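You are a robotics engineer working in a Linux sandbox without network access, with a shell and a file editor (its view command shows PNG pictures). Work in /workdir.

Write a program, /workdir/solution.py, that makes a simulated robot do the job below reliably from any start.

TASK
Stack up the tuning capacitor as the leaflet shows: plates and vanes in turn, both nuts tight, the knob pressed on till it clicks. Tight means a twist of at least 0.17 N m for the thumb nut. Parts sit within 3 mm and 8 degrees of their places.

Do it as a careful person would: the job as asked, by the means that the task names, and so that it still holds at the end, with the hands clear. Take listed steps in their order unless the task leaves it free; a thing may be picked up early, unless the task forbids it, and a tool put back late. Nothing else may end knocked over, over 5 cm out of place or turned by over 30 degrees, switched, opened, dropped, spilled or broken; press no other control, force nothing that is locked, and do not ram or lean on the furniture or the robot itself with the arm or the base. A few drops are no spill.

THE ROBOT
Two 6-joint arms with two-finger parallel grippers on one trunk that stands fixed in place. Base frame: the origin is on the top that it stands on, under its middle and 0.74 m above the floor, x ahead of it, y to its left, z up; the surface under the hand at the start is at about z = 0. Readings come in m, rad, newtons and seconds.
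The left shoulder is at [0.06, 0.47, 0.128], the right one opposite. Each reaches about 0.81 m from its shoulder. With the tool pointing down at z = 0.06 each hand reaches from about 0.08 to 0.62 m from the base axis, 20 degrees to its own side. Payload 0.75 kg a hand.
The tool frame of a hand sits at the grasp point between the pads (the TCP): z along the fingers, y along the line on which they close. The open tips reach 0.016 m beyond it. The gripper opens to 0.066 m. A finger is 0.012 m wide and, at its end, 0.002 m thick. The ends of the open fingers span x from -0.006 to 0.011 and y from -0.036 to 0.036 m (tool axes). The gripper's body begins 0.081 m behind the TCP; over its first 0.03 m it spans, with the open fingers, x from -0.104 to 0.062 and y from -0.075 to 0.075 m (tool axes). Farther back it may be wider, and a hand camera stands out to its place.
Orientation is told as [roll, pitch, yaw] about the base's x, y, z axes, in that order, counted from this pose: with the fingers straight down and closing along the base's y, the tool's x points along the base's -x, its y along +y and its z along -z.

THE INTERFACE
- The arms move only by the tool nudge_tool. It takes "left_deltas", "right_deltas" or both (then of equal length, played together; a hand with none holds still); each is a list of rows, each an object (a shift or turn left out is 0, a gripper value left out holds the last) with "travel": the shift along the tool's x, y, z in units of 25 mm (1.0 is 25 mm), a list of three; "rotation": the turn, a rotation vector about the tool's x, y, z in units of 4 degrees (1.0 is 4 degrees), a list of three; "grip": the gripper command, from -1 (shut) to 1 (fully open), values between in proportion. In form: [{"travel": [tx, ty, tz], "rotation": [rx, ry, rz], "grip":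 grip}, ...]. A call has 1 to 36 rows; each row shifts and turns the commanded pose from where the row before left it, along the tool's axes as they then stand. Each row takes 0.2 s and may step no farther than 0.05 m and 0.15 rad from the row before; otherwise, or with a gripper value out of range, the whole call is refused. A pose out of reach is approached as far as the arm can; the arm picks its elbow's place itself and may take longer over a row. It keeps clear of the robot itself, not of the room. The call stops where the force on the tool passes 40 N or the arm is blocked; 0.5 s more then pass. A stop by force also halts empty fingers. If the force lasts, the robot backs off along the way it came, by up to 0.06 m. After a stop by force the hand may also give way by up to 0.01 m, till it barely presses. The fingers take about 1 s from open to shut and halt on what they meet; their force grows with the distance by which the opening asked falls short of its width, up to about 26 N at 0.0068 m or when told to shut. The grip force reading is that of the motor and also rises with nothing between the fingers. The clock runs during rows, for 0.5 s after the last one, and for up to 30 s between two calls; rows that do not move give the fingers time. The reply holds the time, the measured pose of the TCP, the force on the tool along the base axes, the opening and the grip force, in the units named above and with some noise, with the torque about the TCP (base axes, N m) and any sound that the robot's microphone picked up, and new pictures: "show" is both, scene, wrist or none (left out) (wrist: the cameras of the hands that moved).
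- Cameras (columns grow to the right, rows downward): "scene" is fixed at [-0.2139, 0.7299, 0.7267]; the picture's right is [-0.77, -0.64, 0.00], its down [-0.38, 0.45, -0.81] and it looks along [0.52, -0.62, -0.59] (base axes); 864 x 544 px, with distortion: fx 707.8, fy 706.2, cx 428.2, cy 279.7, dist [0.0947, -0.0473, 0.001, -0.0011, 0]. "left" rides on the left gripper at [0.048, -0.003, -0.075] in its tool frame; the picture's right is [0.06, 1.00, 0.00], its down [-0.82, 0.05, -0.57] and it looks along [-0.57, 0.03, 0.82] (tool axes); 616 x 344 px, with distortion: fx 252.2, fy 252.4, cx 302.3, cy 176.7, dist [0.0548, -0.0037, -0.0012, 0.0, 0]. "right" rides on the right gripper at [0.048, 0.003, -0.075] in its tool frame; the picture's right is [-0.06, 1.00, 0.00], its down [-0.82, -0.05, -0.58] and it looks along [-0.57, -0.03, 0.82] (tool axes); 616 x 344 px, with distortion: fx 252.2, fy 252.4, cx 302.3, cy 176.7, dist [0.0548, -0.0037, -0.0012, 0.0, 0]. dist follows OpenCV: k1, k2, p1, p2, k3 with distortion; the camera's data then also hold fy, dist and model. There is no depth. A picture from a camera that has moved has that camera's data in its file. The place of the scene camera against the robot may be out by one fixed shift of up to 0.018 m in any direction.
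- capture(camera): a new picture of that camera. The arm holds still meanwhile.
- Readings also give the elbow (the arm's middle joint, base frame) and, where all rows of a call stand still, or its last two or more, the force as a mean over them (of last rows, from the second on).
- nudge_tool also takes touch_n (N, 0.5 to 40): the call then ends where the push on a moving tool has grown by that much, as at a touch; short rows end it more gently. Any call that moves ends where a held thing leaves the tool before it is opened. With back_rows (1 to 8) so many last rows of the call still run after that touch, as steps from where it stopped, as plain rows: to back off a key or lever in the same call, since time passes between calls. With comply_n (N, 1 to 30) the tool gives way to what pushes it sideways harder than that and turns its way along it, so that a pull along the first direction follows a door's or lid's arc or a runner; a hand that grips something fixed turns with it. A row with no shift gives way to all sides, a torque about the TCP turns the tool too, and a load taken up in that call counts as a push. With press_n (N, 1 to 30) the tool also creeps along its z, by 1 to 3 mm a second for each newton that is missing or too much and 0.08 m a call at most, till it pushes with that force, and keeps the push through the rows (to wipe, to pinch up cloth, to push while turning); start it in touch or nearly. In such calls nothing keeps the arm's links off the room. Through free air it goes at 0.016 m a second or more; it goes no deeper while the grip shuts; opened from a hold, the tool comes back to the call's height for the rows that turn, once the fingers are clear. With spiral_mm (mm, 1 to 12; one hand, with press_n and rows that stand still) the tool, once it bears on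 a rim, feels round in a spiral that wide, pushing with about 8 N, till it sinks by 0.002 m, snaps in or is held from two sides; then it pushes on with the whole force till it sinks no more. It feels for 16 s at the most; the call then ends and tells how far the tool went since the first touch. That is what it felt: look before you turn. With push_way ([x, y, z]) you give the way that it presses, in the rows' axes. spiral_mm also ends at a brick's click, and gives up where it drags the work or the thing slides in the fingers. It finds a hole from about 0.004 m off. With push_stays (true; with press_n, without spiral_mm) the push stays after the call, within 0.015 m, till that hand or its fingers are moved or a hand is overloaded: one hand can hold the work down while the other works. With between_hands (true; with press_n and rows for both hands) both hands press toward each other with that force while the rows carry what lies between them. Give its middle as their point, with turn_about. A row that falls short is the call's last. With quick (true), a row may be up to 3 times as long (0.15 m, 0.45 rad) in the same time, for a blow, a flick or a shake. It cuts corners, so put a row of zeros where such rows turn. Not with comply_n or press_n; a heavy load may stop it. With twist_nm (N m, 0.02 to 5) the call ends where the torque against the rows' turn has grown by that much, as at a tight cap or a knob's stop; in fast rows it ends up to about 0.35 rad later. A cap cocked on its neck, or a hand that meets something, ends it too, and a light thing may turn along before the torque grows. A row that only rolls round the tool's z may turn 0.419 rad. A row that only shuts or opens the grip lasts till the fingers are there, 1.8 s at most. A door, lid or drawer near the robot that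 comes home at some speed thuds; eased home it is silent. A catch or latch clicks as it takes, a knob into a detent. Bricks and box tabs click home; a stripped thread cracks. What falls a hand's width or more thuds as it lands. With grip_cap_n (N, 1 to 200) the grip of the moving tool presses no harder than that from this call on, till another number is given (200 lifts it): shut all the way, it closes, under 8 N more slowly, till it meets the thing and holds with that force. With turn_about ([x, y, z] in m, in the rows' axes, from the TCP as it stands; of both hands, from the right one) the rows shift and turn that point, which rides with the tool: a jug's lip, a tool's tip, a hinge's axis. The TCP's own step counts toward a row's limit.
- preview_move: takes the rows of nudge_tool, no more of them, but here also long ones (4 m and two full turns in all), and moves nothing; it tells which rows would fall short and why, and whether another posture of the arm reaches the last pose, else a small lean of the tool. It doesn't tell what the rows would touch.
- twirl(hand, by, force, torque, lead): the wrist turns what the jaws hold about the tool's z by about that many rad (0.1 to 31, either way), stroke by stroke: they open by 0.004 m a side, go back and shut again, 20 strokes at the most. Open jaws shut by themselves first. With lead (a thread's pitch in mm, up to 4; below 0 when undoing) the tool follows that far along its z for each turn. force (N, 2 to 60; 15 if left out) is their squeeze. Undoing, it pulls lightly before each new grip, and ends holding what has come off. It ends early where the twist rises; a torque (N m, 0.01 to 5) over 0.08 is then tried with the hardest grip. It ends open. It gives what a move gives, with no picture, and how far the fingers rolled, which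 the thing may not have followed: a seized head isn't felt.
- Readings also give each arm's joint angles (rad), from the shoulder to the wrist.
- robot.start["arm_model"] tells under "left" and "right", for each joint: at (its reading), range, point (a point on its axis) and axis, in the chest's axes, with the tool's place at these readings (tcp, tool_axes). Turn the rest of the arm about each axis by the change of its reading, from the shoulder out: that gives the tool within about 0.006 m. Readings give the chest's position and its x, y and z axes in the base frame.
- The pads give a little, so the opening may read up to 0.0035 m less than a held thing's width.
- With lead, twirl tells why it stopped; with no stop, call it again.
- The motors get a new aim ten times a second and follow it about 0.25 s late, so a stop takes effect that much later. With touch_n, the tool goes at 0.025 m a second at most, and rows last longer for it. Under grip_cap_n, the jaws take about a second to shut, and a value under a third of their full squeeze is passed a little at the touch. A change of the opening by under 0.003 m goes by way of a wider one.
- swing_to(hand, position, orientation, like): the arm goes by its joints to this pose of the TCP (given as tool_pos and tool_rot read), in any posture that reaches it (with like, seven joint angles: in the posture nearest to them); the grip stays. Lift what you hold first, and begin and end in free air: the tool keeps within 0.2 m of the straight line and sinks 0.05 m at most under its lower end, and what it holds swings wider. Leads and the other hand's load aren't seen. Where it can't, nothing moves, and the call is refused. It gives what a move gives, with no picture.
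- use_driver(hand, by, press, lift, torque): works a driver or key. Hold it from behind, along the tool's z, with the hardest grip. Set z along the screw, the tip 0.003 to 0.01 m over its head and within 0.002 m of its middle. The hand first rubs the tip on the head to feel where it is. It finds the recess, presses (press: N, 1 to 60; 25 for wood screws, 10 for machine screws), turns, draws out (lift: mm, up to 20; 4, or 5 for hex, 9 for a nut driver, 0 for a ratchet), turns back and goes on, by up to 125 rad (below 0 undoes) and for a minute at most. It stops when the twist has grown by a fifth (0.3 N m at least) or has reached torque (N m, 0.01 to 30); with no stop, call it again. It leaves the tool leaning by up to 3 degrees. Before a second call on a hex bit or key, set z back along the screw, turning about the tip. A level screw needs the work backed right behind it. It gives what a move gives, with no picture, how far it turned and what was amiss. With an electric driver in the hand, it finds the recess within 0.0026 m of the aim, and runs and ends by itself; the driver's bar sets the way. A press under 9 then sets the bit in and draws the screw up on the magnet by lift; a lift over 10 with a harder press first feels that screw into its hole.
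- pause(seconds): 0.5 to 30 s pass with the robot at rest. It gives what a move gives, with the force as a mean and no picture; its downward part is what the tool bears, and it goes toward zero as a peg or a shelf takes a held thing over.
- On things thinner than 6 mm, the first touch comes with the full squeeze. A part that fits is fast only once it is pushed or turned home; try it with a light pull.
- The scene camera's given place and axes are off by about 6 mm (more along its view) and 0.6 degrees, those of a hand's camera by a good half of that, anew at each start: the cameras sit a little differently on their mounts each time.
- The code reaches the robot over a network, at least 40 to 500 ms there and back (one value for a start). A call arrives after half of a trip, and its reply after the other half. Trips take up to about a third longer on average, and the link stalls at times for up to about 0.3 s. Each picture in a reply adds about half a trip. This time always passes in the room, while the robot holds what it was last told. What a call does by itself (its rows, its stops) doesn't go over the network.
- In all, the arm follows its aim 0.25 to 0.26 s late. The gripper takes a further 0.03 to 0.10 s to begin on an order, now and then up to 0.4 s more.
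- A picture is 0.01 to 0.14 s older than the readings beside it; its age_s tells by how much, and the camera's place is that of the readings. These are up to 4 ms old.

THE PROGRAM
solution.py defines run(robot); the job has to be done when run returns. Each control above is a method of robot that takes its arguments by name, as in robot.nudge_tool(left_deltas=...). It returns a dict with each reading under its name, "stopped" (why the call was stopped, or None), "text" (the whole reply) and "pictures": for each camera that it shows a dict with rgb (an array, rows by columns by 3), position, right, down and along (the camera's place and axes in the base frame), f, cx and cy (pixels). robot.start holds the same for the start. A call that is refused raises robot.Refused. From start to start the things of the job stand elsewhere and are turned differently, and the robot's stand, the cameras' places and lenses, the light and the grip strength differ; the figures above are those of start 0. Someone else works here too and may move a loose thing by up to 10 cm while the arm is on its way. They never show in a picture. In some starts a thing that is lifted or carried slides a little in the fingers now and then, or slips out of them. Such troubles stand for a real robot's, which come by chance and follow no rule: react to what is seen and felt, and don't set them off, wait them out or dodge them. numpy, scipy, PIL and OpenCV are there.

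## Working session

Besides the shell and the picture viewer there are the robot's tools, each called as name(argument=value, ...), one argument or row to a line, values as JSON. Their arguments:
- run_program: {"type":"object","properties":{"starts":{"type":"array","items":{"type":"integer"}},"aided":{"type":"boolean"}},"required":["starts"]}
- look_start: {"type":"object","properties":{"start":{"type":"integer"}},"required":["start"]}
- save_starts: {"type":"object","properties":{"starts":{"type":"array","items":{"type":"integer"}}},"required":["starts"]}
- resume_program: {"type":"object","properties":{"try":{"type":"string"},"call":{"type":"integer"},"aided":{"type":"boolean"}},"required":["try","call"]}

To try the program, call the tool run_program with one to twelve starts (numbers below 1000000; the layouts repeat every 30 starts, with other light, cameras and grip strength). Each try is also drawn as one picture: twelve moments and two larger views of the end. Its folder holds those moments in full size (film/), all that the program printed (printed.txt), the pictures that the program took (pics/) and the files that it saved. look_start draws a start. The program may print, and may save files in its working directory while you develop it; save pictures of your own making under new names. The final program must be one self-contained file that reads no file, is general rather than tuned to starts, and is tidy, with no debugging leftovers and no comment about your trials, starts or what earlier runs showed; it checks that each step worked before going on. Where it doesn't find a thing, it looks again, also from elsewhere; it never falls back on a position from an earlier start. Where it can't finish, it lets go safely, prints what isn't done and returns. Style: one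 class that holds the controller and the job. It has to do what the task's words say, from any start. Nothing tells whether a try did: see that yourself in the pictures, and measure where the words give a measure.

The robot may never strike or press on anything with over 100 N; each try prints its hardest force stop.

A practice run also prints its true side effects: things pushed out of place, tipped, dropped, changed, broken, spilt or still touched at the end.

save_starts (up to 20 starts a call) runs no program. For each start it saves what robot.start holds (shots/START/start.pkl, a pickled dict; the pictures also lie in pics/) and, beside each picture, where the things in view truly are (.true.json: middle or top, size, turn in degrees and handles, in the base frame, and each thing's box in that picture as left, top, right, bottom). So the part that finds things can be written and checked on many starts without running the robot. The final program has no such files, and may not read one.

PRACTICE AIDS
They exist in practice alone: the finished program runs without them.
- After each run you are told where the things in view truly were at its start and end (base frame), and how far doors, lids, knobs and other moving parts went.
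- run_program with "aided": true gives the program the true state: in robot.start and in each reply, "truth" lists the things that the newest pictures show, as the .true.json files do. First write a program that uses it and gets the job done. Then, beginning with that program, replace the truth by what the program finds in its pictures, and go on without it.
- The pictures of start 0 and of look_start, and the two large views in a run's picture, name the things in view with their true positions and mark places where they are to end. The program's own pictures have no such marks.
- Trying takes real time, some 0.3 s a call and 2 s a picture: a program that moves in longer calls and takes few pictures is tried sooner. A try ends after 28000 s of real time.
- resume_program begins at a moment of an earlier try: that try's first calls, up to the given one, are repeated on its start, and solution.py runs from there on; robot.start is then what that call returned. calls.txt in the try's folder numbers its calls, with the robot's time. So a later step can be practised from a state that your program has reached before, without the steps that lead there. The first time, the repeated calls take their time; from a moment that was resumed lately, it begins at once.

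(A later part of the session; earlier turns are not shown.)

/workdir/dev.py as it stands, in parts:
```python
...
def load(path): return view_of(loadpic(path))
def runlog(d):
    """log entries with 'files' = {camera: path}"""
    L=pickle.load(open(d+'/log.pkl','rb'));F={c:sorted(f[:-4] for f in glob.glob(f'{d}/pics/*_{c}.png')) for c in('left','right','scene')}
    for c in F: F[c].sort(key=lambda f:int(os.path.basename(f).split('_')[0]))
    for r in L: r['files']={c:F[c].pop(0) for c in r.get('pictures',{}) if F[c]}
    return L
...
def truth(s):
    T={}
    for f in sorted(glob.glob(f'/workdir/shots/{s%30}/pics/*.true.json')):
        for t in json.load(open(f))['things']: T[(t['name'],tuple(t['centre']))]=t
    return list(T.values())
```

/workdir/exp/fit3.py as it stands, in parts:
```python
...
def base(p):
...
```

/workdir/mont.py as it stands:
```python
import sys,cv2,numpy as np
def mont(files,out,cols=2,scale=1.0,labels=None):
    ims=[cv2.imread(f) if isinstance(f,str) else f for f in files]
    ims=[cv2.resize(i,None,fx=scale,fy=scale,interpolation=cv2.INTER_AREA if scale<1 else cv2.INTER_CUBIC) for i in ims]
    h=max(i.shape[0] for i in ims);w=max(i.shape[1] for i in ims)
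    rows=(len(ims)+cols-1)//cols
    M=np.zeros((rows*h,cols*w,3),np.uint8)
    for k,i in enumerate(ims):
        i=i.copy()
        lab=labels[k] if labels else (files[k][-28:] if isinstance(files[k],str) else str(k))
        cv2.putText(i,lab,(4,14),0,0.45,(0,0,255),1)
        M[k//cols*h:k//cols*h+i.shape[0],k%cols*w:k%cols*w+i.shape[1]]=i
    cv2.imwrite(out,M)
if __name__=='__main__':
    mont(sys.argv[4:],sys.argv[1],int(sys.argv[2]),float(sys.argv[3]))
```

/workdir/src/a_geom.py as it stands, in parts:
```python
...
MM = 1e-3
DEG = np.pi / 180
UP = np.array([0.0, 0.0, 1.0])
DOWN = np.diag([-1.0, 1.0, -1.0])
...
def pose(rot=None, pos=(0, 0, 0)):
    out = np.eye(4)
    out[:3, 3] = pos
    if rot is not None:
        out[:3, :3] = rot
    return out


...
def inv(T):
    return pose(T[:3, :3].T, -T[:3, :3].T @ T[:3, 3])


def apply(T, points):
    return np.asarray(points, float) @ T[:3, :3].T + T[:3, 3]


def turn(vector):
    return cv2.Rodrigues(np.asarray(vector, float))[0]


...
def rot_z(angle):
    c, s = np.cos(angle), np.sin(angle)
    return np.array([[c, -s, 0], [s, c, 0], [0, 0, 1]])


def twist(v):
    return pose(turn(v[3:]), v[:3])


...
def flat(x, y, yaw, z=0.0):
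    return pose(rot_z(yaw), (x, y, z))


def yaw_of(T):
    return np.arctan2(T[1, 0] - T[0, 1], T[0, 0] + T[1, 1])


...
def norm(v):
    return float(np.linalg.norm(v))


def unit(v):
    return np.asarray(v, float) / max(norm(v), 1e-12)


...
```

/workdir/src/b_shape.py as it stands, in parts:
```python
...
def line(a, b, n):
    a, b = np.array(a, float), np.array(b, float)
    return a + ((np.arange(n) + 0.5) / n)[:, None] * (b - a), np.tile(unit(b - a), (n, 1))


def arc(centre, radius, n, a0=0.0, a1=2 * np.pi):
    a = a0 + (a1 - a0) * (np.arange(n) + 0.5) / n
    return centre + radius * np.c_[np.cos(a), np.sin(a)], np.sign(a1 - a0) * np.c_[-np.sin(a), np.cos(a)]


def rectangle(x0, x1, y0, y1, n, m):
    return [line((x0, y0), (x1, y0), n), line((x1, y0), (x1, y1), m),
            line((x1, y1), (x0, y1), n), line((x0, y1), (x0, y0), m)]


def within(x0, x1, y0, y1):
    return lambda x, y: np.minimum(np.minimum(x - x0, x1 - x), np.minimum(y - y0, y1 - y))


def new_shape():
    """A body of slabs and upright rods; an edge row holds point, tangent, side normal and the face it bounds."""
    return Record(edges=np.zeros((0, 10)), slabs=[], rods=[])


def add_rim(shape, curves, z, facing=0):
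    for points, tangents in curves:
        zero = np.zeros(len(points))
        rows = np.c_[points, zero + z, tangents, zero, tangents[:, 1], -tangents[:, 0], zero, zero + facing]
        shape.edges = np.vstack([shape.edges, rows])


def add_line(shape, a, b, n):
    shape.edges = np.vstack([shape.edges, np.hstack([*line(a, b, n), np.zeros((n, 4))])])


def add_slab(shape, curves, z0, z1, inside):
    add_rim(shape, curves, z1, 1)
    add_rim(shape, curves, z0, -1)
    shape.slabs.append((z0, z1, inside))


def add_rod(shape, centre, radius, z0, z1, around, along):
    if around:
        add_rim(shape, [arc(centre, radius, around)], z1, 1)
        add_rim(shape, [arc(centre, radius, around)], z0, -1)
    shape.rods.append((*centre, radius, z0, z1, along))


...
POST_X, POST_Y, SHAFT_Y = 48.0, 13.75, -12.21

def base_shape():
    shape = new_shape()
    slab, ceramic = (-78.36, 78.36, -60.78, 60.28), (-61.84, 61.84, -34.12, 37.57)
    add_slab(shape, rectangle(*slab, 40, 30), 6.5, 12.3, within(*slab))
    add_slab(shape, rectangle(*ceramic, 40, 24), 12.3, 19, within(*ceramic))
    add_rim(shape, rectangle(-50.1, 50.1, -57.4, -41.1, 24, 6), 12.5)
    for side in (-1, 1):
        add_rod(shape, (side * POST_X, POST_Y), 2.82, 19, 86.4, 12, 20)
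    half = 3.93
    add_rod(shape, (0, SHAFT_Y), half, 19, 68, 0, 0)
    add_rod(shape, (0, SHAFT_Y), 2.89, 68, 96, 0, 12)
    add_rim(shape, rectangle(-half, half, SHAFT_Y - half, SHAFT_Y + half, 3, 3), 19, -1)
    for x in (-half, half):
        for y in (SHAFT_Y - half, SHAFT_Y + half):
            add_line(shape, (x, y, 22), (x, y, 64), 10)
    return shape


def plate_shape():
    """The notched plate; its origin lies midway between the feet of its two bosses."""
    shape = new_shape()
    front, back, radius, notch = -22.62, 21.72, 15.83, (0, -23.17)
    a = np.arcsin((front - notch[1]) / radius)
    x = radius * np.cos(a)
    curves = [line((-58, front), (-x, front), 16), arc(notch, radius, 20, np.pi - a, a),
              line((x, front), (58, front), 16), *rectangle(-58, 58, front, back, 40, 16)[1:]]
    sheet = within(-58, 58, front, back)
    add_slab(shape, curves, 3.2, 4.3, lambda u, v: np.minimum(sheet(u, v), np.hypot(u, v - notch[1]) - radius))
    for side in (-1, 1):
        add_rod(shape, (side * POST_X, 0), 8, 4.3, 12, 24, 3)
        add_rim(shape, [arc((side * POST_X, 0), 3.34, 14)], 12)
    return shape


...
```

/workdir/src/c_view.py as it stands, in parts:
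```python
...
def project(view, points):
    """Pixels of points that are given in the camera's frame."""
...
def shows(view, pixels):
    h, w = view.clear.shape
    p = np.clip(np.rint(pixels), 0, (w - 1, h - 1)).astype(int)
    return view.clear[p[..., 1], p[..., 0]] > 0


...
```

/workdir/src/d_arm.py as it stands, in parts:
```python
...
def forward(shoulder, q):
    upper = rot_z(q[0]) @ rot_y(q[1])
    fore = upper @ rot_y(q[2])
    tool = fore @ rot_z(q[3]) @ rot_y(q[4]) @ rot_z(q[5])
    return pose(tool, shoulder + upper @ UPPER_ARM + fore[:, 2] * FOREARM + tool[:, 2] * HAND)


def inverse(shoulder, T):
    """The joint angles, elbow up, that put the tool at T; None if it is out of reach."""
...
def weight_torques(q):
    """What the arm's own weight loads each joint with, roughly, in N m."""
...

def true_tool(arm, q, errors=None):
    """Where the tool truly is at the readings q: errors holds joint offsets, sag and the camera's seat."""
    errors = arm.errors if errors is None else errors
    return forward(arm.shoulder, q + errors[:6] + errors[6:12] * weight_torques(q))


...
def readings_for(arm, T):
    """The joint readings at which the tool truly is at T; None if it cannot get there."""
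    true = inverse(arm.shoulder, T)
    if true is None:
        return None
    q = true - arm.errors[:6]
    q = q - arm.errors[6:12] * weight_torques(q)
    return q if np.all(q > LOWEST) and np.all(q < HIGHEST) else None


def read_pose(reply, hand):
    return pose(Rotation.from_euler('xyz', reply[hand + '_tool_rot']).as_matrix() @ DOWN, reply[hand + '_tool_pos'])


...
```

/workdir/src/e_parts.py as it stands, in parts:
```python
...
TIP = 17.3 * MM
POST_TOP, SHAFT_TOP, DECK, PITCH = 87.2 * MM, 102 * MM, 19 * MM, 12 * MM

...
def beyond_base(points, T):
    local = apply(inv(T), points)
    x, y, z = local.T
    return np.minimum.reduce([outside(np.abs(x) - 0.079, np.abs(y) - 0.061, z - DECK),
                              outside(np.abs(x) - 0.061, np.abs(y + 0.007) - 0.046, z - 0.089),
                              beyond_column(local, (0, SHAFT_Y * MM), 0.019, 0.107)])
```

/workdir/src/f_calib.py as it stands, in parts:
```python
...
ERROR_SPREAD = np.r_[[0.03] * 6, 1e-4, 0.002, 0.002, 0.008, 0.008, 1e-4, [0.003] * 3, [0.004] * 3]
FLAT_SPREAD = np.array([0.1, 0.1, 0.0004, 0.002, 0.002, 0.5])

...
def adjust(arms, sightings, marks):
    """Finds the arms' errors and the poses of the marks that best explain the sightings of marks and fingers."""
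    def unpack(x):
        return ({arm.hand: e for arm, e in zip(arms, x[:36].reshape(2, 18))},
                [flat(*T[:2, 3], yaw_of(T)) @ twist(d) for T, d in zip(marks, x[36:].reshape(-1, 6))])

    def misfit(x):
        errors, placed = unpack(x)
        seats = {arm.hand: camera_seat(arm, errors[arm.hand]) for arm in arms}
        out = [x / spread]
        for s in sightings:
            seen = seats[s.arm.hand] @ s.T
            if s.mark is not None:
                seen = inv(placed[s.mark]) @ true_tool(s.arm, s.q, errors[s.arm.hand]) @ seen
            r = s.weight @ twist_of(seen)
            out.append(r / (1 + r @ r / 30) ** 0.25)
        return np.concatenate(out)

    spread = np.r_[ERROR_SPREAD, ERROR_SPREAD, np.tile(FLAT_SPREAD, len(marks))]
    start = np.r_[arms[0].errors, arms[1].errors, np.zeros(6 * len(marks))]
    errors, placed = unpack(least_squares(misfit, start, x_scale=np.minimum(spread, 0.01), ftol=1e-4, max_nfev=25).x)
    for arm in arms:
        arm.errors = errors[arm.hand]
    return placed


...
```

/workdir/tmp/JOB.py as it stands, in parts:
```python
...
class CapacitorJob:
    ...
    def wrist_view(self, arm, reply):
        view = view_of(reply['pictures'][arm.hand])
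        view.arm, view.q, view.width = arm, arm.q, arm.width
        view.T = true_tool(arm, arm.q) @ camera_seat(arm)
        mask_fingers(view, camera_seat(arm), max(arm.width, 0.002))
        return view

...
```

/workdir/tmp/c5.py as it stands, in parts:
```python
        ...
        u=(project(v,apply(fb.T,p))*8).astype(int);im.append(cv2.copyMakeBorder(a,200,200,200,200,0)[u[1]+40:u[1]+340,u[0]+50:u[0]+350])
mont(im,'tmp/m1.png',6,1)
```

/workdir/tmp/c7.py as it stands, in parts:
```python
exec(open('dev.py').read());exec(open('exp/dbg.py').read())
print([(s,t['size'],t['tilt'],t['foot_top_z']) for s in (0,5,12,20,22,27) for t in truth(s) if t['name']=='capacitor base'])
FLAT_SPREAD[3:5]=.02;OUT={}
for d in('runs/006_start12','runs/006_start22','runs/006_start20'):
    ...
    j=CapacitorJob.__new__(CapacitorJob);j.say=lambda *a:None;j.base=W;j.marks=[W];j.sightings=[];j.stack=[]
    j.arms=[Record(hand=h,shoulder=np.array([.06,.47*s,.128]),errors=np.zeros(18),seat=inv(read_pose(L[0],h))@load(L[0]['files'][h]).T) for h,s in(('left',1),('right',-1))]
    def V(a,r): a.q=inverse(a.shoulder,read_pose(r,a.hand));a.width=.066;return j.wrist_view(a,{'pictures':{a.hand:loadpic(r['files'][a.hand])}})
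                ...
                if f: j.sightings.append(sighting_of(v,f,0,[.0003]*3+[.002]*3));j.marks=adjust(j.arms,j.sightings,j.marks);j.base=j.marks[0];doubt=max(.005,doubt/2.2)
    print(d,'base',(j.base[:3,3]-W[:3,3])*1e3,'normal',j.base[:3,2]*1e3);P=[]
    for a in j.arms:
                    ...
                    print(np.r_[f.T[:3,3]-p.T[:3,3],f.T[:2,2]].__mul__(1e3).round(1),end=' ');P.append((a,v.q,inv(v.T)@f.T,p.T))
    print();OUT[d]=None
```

```bash
cd /workdir && python3 - <<'E'
import re
p='src/d_arm.py';s=open(p).read()
s=s.replace('''def true_tool(arm, q, errors=None):
    """Where the tool truly is at the readings q: errors holds joint offsets, sag and the camera's seat."""
    errors = arm.errors if errors is None else errors
    return forward(arm.shoulder, q + errors[:6] + errors[6:12] * weight_torques(q))
''','''def stand(errors):
    return pose(turn((errors[18], errors[19], 0)), (0, 0, errors[20]))


def true_tool(arm, q, errors=None):
    """Where the tool truly is at the readings q; errors: joint offsets, sag, the camera's seat, the trunk's stand."""
    errors = arm.errors if errors is None else errors
    return stand(errors) @ forward(arm.shoulder, q + errors[:6] + errors[6:12] * weight_torques(q))
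''')
s=s.replace("true = inverse(arm.shoulder, T)","true = inverse(arm.shoulder, inv(stand(arm.errors)) @ T)")
open(p,'w').write(s)
p='src/f_calib.py';s=open(p).read()
s=s.replace("FLAT_SPREAD = np.array([0.1, 0.1, 0.0004, 0.002, 0.002, 0.5])","STAND_SPREAD = np.array([0.004, 0.012, 0.002])\nFLAT_SPREAD = np.array([0.1, 0.1, 0.0003, 0.001, 0.001, 0.5])")
s=s.replace("""        return ({arm.hand: e for arm, e in zip(arms, x[:36].reshape(2, 18))},
                [flat(*T[:2, 3], yaw_of(T)) @ twist(d) for T, d in zip(marks, x[36:].reshape(-1, 6))])""",
"""        return ({arm.hand: np.r_[e, x[36:39]] for arm, e in zip(arms, x[:36].reshape(2, 18))},
                [flat(*T[:2, 3], yaw_of(T)) @ twist(d) for T, d in zip(marks, x[39:].reshape(-1, 6))])""")
s=s.replace("np.r_[ERROR_SPREAD, ERROR_SPREAD, np.tile","np.r_[ERROR_SPREAD, ERROR_SPREAD, STAND_SPREAD, np.tile")
s=s.replace("np.r_[arms[0].errors, arms[1].errors, np.zeros","np.r_[arms[0].errors[:18], arms[1].errors, np.zeros")
open(p,'w').write(s)
p='src/m_motion.py';s=open(p).read()
s=s.replace("np.zeros(18)","np.zeros(21)")
open(p,'w').write(s)
p='tmp/c7.py';s=open(p).read()
s=s.replace("FLAT_SPREAD[3:5]=.02;","STAND_SPREAD[2]=.01;").replace("np.zeros(18)","np.zeros(21)").replace("'normal',j.base[:3,2]*1e3)","'normal',j.base[:3,2]*1e3,'stand',j.arms[0].errors[18:]*1e3,[(a.errors[:6]/DEG).round(1) for a in j.arms],[(a.errors[6:12]*1e3).round(1) for a in j.arms])")
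s=s.replace("print();OUT[d]=None","print();OUT[d]=(j.sightings,j.marks,j.arms,P,W)\npickle.dump(OUT,open('tmp/cal.pkl','wb'))")
open(p,'w').write(s)
E
time python3 tmp/c7.py
```

```text
[(0, [0.16, 0.124, 0.102], 0, [0.0, 0.102]), (5, [0.16, 0.124, 0.102], 0, [0.0, 0.102]), (12, [0.16, 0.124, 0.102], 0, [0.0, 0.102]), (20, [0.16, 0.124, 0.102], 0, [0.0, 0.102]), (22, [0.16, 0.124, 0.102], 0, [0.0, 0.102]), (27, [0.16, 0.124, 0.102], 0, [0.0, 0.102])]
runs/006_start12 base [ 3.2035 -1.9396  0.0033] normal [  -0.0175    0.1255 1000.    ] stand [ 1.9736  4.1053 -3.6569] [array([ 0. , -0. , -0.1, -0.8, -1. , -1.7]), array([-0.2,  0.3, -0.3, -0.7,  0.5,  2.1])] [array([ 0. , -0.4, -0.2, -2.3, -1.5, -0. ]), array([-0. , -0.4, -0.1, -2.5, -1.4,  0. ])]

   left end plate [0.379 0.239 0.016] [  3.2  -1.9  -5.1 -11.6  18.8] [ 3.4 -1.8 -4.3 -3.2  0.3] [ 3.6 -1.4 -4.3 -2.   1.3] [ 3.1 -1.9 -3.8 -8.1  0.9] 
   right vane [ 0.418 -0.157  0.009] [ 2.7 -2.  -5.1 -8.2 -4.3] [ 2.3 -2.4 -4.4  2.8  3.1] [ 2.  -2.8 -3.8  0.5  1. ] [ 2.2 -2.7 -3.9  2.8  1.3] 
   right vane [ 0.318 -0.19   0.009] [ 1.9 -1.3 -5.1 -5.6  7. ] [ 2.  -1.5 -4.1  6.3  9.7] [ 1.5 -1.8 -4.1 -2.3  2.1] [ 1.4 -1.8 -3.8  0.9  6. ] 
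runs/006_start22 base [ 4.1851  0.0989 -0.0007] normal [  -0.0396    0.0056 1000.    ] stand [0.0864 5.3882 0.7601] [array([ 0.3,  0.4,  0.2, -0.2, -0.7, -0.8]), array([ 0.9,  1. , -0.4, -2.9, -0.4, -1.6])] [array([-0. , -1.2,  0.2,  5.5,  3. ,  0. ]), array([ 0. , -1.1, -0.2,  1.8,  5.5, -0. ])]

   right vane [ 0.361 -0.303  0.009] [ 3.9 -0.5 -5.7  2.5  6.3] [ 3.9 -0.8 -5.1  9.   4.4] [ 3.3 -0.4 -4.4  3.4  1.7] [ 3.6 -1.6 -4.4 11.7  2.3] 
runs/006_start20 base [-6.0172 -0.1932  0.0009] normal [   0.1147   -0.0826 1000.    ] stand [ -1.3307 -16.2134  -1.0384] [array([-0.8,  1.5, -0.1,  1.5,  0.3, -2.1]), array([ 1.1,  1.5,  0.2, -3.3,  0.6, -0.3])] [array([ 0. , -0.7, -0. , -0.3,  5.3, -0. ]), array([ 0. , -1. , -0.7,  4.9,  0.7,  0. ])]

   left end plate [0.388 0.28  0.009] [-3.4 -1.  -4.1  5.9 -1.2] [-3.2 -0.9 -4.   6.7 -5.1] [-3.7 -0.5 -3.4  5.4  3.2] [-4.1 -1.2 -3.9 10.6 -0.9] 
   right vane [ 0.308 -0.113  0.009] [-5.4 -1.  -4.4  4.8 -7. ] [-5.5 -1.2 -3.5 12.7  0.3] [-6.4 -0.5 -3.4  4.  -7.7] [-4.7 -1.8 -3.4  1.8 -2.4] 
   right vane [ 0.396 -0.234  0.009] [ -4.7  -1.   -3.8   7.4 -24.4] [ -4.6  -1.1  -3.8   8.3 -10. ] [-5.2 -1.  -3.3 -1.2 -2.2] [-4.8 -2.1 -3.1  4.5 -5.3] 
   right vane [ 0.31  -0.267  0.009] [-5.2 -0.6 -4.4  4.7 -6.9] [ -5.2  -0.8  -3.7 -12.7   1.6] [-6.3  0.2 -4.   4.  -2.1] [-5.2 -2.  -3.7 -6.1 -0.3] 
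real	0m40.207s
user	0m38.244s
sys	0m1.884s
```

```bash
cd /workdir && cat > tmp/c8.py <<'E'
exec(open('dev.py').read());exec(open('exp/dbg.py').read())
C=pickle.load(open('tmp/cal.pkl','rb'));out=[]
for d,(S,marks,arms,P,W) in C.items():
    L=runlog(d)
    for s in S:
        if s.mark is None: continue
        r=min((r for r in L if r['files'].get(s.arm.hand) and r['tag']=='base'),key=lambda r:norm(inverse(s.arm.shoulder,read_pose(r,s.arm.hand))-s.q))
        eye=inv(s.T)[:3,3]-(0,0,.09);out.append((np.hypot(*eye[:2])/norm(eye)/norm(eye),r['files'][s.arm.hand],s.T,eye))
out.sort(key=lambda o:-o[0]);ims=[]
for _,f,T,eye in out[:4]:
    v=load(f);print(f,eye)
    for (x,y),zs in(((0,SHAFT_Y),(66,68,70,94,96,98,100,102)),((48,POST_Y),(84,86,88,90)),((-48,POST_Y),(84,86,88,90))):
        # rectified strip through the pin's axis, facing the camera
        e=inv(T)[:3,3]/MM-(x,y,0);u=unit((-e[1],e[0],0));zz=np.arange(106,56,-.125);ss=np.arange(-9,9,.125)
        pts=(np.array([x,y,0])+zz[:,None,None]*UP+ss[None,:,None]*u)*MM;px=project(v,apply(T,pts)).astype(np.float32)
        im=cv2.remap(v.rgb[...,::-1].copy(),px[...,0],px[...,1],cv2.INTER_CUBIC)
        for z in range(60,106,5): cv2.line(im,(0,int((106-z)*8)),(18,int((106-z)*8)),(0,0,255),1);cv2.putText(im,str(z),(20,int((106-z)*8)+4),0,.35,(0,0,255))
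        ims.append(im)
mont(ims,'tmp/m1.png',6,1,['']*12)
E
python3 tmp/c8.py
```

```text
runs/006_start20/pics/078_right [ 0.0409 -0.1033  0.0788]
runs/006_start12/pics/062_right [ 0.1128 -0.0241  0.0787]
runs/006_start20/pics/075_right [-0.0698 -0.1032  0.0792]
runs/006_start12/pics/064_right [0.0779 0.0694 0.0881]
```

View /workdir/tmp/m1.png

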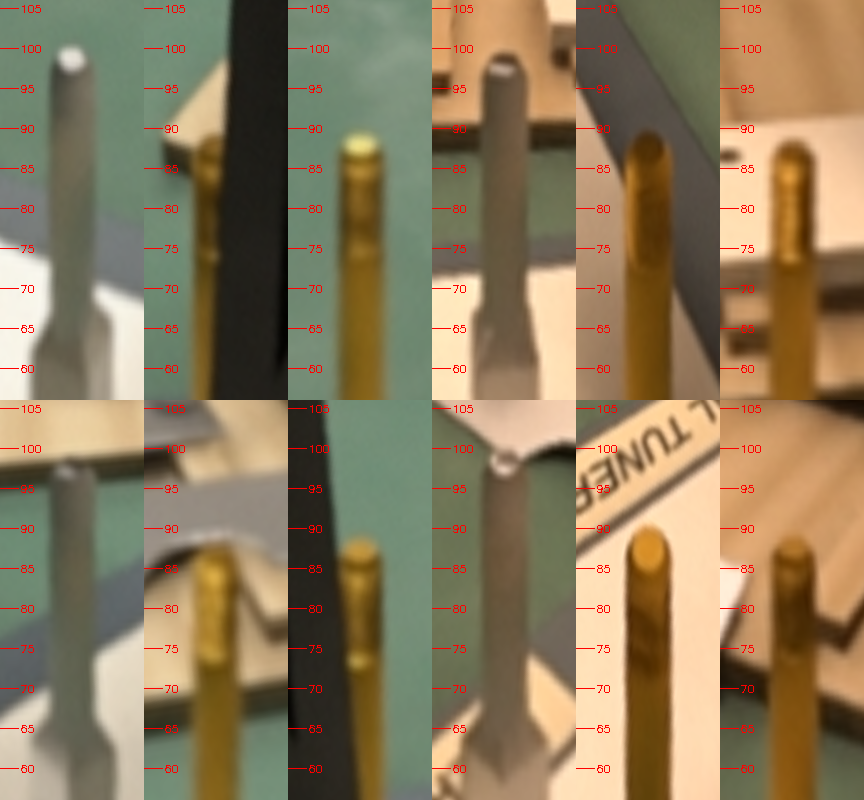

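```bash
cd /workdir && python3 - <<'E'
p='src/b_shape.py';s=open(p).read()
a=s.index("def base_shape");b=s.index("def plate_shape")
s=s[:a]+'''def base_shape():
    shape = new_shape()
    slab, ceramic = (-78.36, 78.36, -60.78, 60.28), (-61.84, 61.84, -34.12, 37.57)
    add_slab(shape, rectangle(*slab, 40, 30), 10.3, 16.1, within(*slab))
    add_slab(shape, rectangle(*ceramic, 40, 24), 16.1, 22.8, within(*ceramic))
    add_rim(shape, rectangle(-50.1, 50.1, -57.4, -41.1, 24, 6), 16.3)
    for side in (-1, 1):
        add_rod(shape, (side * POST_X, POST_Y), 2.82, 22.8, 90.2, 0, 20)
        add_rim(shape, [arc((side * POST_X, POST_Y), 2.82, 12)], 22.8, -1)
        add_rim(shape, [arc((side * POST_X, POST_Y), 2.1, 12)], 91.8)
    half = 3.93
    add_rod(shape, (0, SHAFT_Y), half, 22.8, 70, 0, 0)
    add_rod(shape, (0, SHAFT_Y), 2.89, 72, 100, 0, 12)
    add_rim(shape, rectangle(-half, half, SHAFT_Y - half, SHAFT_Y + half, 3, 3), 22.8, -1)
    for x in (-half, half):
        for y in (SHAFT_Y - half, SHAFT_Y + half):
            add_line(shape, (x, y, 26), (x, y, 66), 10)
    return shape


'''+s[b:]
open(p,'w').write(s)
p='src/e_parts.py';s=open(p).read()
s=s.replace("87.2 * MM, 102 * MM, 19 * MM","91.8 * MM, 102 * MM, 22.8 * MM").replace("z - 0.089)","z - 0.093)").replace("0.019, 0.107)","0.019, 0.112)")
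open(p,'w').write(s)
E
ls runs/011_start20 runs/011_start20/film; tail -8 runs/011_start20/trace.txt; cat runs/011_start20/printed.txt | tail -5; python3 - <<'E'
exec(open('/workdir/dev.py').read())
L=runlog('/workdir/runs/011_start20')
for r in L[-12:]:
    for t in r.get('truth',[]) or []:
        if t['name']=='notched plate' and t['centre'][2]>.024: print(r['t'],t)
print([r['files'] for r in L if r['files']][-3:])
E
```

```text
runs/011_start20:
calls.txt
film
film.png
log.pkl
pics
printed.txt
solution.py
trace.txt

runs/011_start20/film:
00_0s.png
01_22s.png
02_46s.png
03_74s.png
04_93s.png
05_115s.png
06_131s.png
07_156s.png
08_188s.png
09_223s.png
10_263s.png
11_300s.png
109 down [1.4 1.3 -11.3 1.4 1.0 -10.3] (-0.28 0.15 0.62)
109 load (0.77 237 [-0.1 -0.2 0.3 -6.1 0.2 -1.5])
109 after [1.3 1.2 -11.0 1.3 0.7 -10.1]
110 seated [0.3 0.5 -62.7 0.3 -0.1 -62.3] (-0.80 5.80 15.90)
116 1.80 every row is in reach
117 2.00 every row is in reach
118 2.14 every row is in reach
118 real time 416.16 cpu 15.49 pictures 33
279.5 {'name': 'notched plate', 'centre': [0.206, 0.069, 0.104], 'size': [0.116, 0.045, 0.012], 'yaw': 30.0, 'tilt': 0, 'foot_top_z': [0.098, 0.11]}
282.0 {'name': 'notched plate', 'centre': [0.205, 0.07, 0.103], 'size': [0.116, 0.045, 0.012], 'yaw': 30.0, 'tilt': 0, 'foot_top_z': [0.097, 0.11]}
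284.3 {'name': 'notched plate', 'centre': [0.206, 0.072, 0.086], 'size': [0.116, 0.045, 0.012], 'yaw': 30.0, 'tilt': 2, 'foot_top_z': [0.078, 0.094]}
288.4 {'name': 'notched plate', 'centre': [0.206, 0.071, 0.034], 'size': [0.116, 0.045, 0.012], 'yaw': 30.0, 'tilt': 1, 'foot_top_z': [0.027, 0.041]}
289.7 {'name': 'notched plate', 'centre': [0.206, 0.071, 0.029], 'size': [0.116, 0.045, 0.012], 'yaw': 30.0, 'tilt': 0, 'foot_top_z': [0.023, 0.035]}
293.2 {'name': 'notched plate', 'centre': [0.206, 0.071, 0.029], 'size': [0.116, 0.045, 0.012], 'yaw': 30.0, 'tilt': 0, 'foot_top_z': [0.023, 0.035]}
294.2 {'name': 'notched plate', 'centre': [0.206, 0.071, 0.029], 'size': [0.116, 0.045, 0.012], 'yaw': 30.0, 'tilt': 0, 'foot_top_z': [0.023, 0.035]}
298.0 {'name': 'notched plate', 'centre': [0.206, 0.071, 0.029], 'size': [0.116, 0.045, 0.012], 'yaw': 30.0, 'tilt': 0, 'foot_top_z': [0.023, 0.035]}
299.0 {'name': 'notched plate', 'centre': [0.206, 0.071, 0.029], 'size': [0.116, 0.045, 0.012], 'yaw': 30.0, 'tilt': 0, 'foot_top_z': [0.023, 0.035]}Traceback (most recent call last):
  File "<stdin>", line 5, in <module>
KeyError: 't'
```

```bash
cd /workdir; python3 - <<'E'
exec(open('/workdir/dev.py').read())
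L=runlog('/workdir/runs/006_start20')
F=[(r['files'][r['hand']],r[r['hand']+'_grip_width']) for r in L if r['tag']=='fingers' and r['files']]
print(F)
f=min(F,key=lambda x:x[1])[0]
mont([f+'.png','shots/20/pics/000_left.png','shots/6/pics/000_right.png','shots/7/pics/000_right.png'],'tmp/m1.png',2)
for s in range(30):
    T=truth(s);print(s,[(t['centre'][:2],t.get('yaw')) for t in T if t['name'] in('leaflet','capacitor base')],end='; ')
print(set(t['name'] for s in range(30) for t in truth(s)))
E
```

```text
[('/workdir/runs/006_start20/pics/060_left', 0.0501), ('/workdir/runs/006_start20/pics/061_left', 0.0331), ('/workdir/runs/006_start20/pics/062_left', 0.0172), ('/workdir/runs/006_start20/pics/063_left', 0.0001), ('/workdir/runs/006_start20/pics/065_left', 0.066), ('/workdir/runs/006_start20/pics/108_right', 0.0499), ('/workdir/runs/006_start20/pics/109_right', 0.0327), ('/workdir/runs/006_start20/pics/110_right', 0.017), ('/workdir/runs/006_start20/pics/111_right', 0.0), ('/workdir/runs/006_start20/pics/112_right', 0.0659)]
0 [([0.325, -0.012], 169.0)]; 1 [([0.311, 0.092], 89.0)]; 2 [([0.378, 0.002], -164.0)]; 3 [([0.288, 0.038], -7.0), ([0.591, 0.029], -89.0)]; 4 [([0.337, -0.013], -93.0)]; 5 [([0.367, 0.095], -93.0), ([0.581, 0.066], -91.0)]; 6 [([0.39, 0.029], -99.0)]; 7 [([0.344, -0.108], 3.0)]; 8 [([0.356, 0.027], 28.0)]; 9 [([0.182, -0.044], 89.0)]; 10 [([0.358, -0.115], 151.0)]; 11 [([0.349, -0.072], -97.0)]; 12 [([0.298, 0.062], -91.0)]; 13 [([0.35, 0.005], -90.0)]; 14 [([0.359, -0.009], -90.0)]; 15 [([0.35, 0.005], -90.0)]; 16 [([0.391, 0.051], 83.0)]; 17 [([0.297, -0.013], 92.0)]; 18 [([0.417, -0.019], -32.0)]; 19 [([0.305, -0.047], -92.0)]; 20 [([0.213, 0.059], 30.0)]; 21 [([0.373, 0.009], -117.0)]; 22 [([0.29, -0.031], -93.0)]; 23 [([0.333, 0.07], 178.0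)]; 24 [([0.36, 0.082], 38.0), ([0.586, 0.111], -88.0)]; 25 [([0.28, -0.04], 169.0)]; 26 [([0.141, -0.083], 86.0)]; 27 [([0.222, -0.074], 1.0)]; 28 [([0.335, -0.047], -10.0)]; 29 [([0.149, 0.034], 73.0)]; {'ceramic end plate', 'blue test lead', 'capacitor base', 'leaflet', 'red collar', 'brass vane', 'yellow test lead', 'thumb nut', 'vane board', 'plate board', 'blue plug', 'notched plate', 'red test lead', 'fluted black knob'}
```

View /workdir/tmp/m1.png

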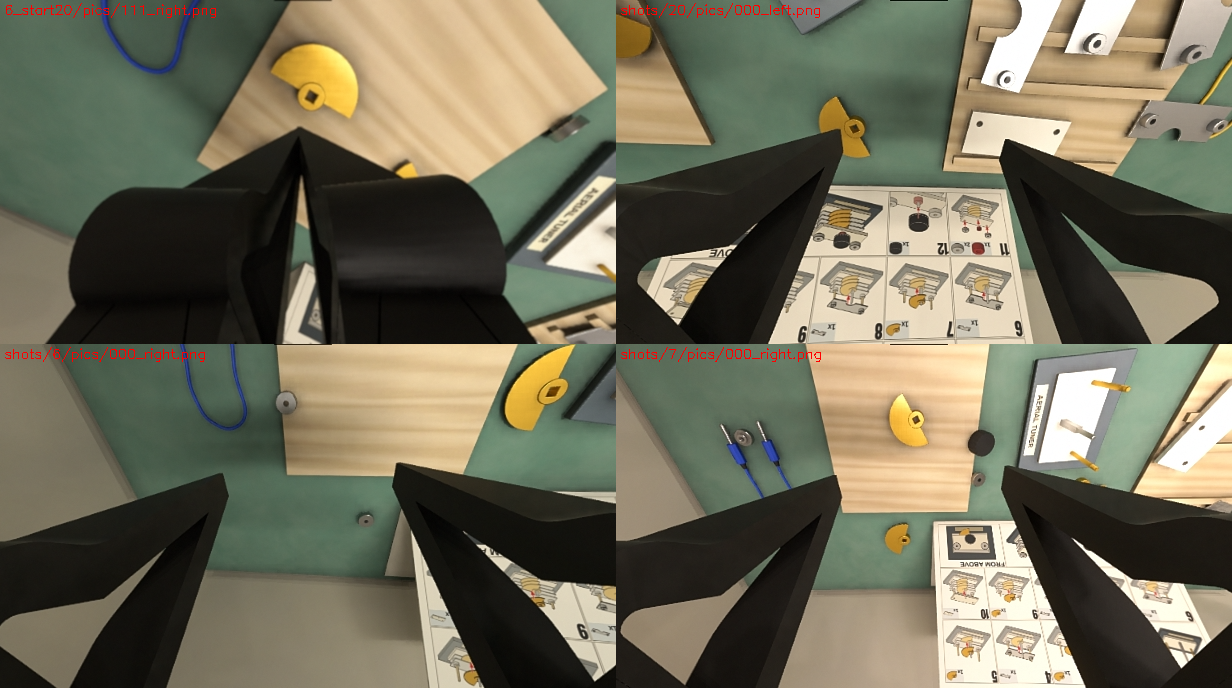

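```bash
cd /workdir && cat > tmp/cov.py <<'E'
exec(open('dev.py').read())
st=pickle.load(open('shots/0/start.pkl','rb'))
j=CapacitorJob(Record(start=st));V={}
for a in j.arms: a.width=.066;V[a.hand]=j.wrist_view(a,st)
X,Y=np.meshgrid(np.arange(.05,.66,.02),np.arange(-.62,.52,.02),indexing='ij');P=np.c_[X.ravel(),Y.ravel(),0*X.ravel()]
ok=~((P[:,0]>.55)&(np.abs(P[:,1]-.03)<.15))&(np.hypot(P[:,0]-.06,np.abs(P[:,1])-.47)>.11)&(np.hypot(P[:,0],P[:,1])>.07)
def cover(a,x,y,h,z=.30):
    T=pose(rot_z(h)@DOWN,(x,y,z));q=readings_for(a,T)
    if q is None: return None
    C=T@a.seat;v=V[a.hand];c=np.ones(len(P),bool)
    for d in((.02,0),(-.02,0),(0,.02),(0,-.02)):
        p=apply(inv(C),P+(*d,0));c&=shows(v,project(v,p))&(p[:,2]>.05)
    return c&(np.hypot(*(P[:,:2]-C[:2,3]).T)<.36)
def show(L):
    n=sum(cover(a,x,y*a.side,h*a.side).astype(int) for a in j.arms for x,y,h in L)
    print(L,[(n[ok]>=k).mean().round(3) for k in(1,2,3)])
    for row in np.where(ok,n,-1).reshape(X.shape)[::-1]: print(''.join(' ' if c<0 else '.' if c==0 else str(c) for c in row[::-1]))
C=[(x,y,h) for x in(.15,.22,.3,.38,.45) for y in(.1,.2,.3,.4,.5) for h in np.round(np.arange(-6,7)*np.pi/6,2)]
cv={}
for c in C:
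    r=[cover(a,c[0],c[1]*a.side,c[2]*a.side) for a in j.arms]
    if r[0] is not None and r[1] is not None and np.hypot(c[0]-.06,c[1]-.47)>.17: cv[c]=r[0].astype(int)+r[1]
def val(n): return (np.minimum(n,1)*3+np.minimum(n,2))[ok].sum()
for K in(5,6):
    L=[]
    for it in range(K*5):
        if len(L)==K: L.pop(0)
        n=sum((cv[c] for c in L),np.zeros(len(P),int));L.append(max(cv,key=lambda c:val(n+cv[c])))
    show([tuple(map(float,c)) for c in L])
E
python3 tmp/cov.py
```

```text
[(0.38, 0.2, 2.09), (0.38, 0.3, -1.57), (0.38, 0.4, 0.52), (0.3, 0.1, -2.62), (0.3, 0.3, 0.52)] [np.float64(0.963), np.float64(0.708), np.float64(0.256)]
111112111.11111121               ..12111111.1112111111....
111122111.11111221               ..12211111.112221111111..
111122211221112221               111222111221122211111111.
111222322231122221               1112222113222322211111111
111233322231222211               1112222213222333211111111
112233322233222211               1111222243223333221111111
1222233322443222111111222...221111111222344233332222111111
22222233334433222111222222.2222211112223344333322222211111
22222223334433222322222222.2222222233223344333222222221111
22222222334433313333222222.22222233331334443322222222221..
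2222222223444323333333221121122333333324444322222222222...
2222222222443334333333311121113333333433344222222222221...
222222222343333443333322212122233333443333432222222221....
1222222332333334443322222242222223344433333233222221111...
1233333322233334443222222343222222344433332223333322111111
1223332222233334433222233343332222334433332222233322111111
1222322222233333333222333343333222332333332222223222111111
1222222222233322222233333343333322222223332222222222111111
1322222222233222222332233343332233222222332222222222211111
1122222222222222222222223323322222222222222222222221122221
1122222222122222222222133323331222222222221222222221111222
1112222211122233222222222322223222222332221112222211111122
1112222111122322322222322222223322223322221111222211111111
1111211111133222222233332222233332223222231111112111111111
111..1111123222222233333222223333332222223211111..11111111
      11122222222222333332223333332322222222111      1111.
       222112222222223333323333332222222211222        111.
        2211222211122333332333332212122221122          1..
        1111222111112333332333332121112221111          ...
        111122111121133332 233331111111221111          ...
        .11121111.111.22     221111.1111211..          ...
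[(0.38, 0.2, 2.09), (0.45, 0.4, 0.52), (0.38, 0.4, 1.05), (0.22, 0.4, -2.62), (0.38, 0.4, -2.62), (0.3, 0.1, -1.05)] [np.float64(0.993), np.float64(0.803), np.float64(0.255)]
111112222111221111               1111112211122221111112111
111122222112221112               2221112221122222111112211
111122232222222222               2222222222223222111122221
211222233332322222               1222222323333322211222222
211222333332222221               1112222223333322211222222
221122333333222211               2211222233333322112222221
22221333333222112222221111.1111222222112223333331222222211
2222223333322112222232211121112232222211223333322222222111
2222222333221222222332211222112333222222122333222222221111
2222222233122222223333212222213333322222221332222222222111
2222222221222223223333322222223333322322222122222222222211
2222222121222222233333322222223333332222222121222222222222
2222221212222222233343222222222343332222222212122222222222
2222122322222222233333222222222333343222222223221222222222
2322333222222221333333222222222333333122222222333223222222
2233333222222212333333322222223333333212222222333332222211
1333332222222332333333322222223333333233222222233333112111
233333222223333333333332222222333333323333222223333322.111
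2333322222333333322232322222223232222333333222223332222..1
223332223333333333222221222221222223333333333222333222221.
2233222333333333333321111222111222333333333333222332222221
2222133333333333322211212222212112233333333333332222222222
2211223333333321222211122222221112222222333333332112222222
2121223333333211122111222222222111222112233333322121222222
1211123333332221121112222222222211121122233333321112122222
      33333222221111222222222222211111222233333      22222
       33322222211122222222222222211.222222333        2222
        332222111122222222.222222222111222233          23.
        222211111133222222.222222231111112222          211
        21111111112322222. .22222321111111112          111
        1111111111232111     1112321111111111          111
```

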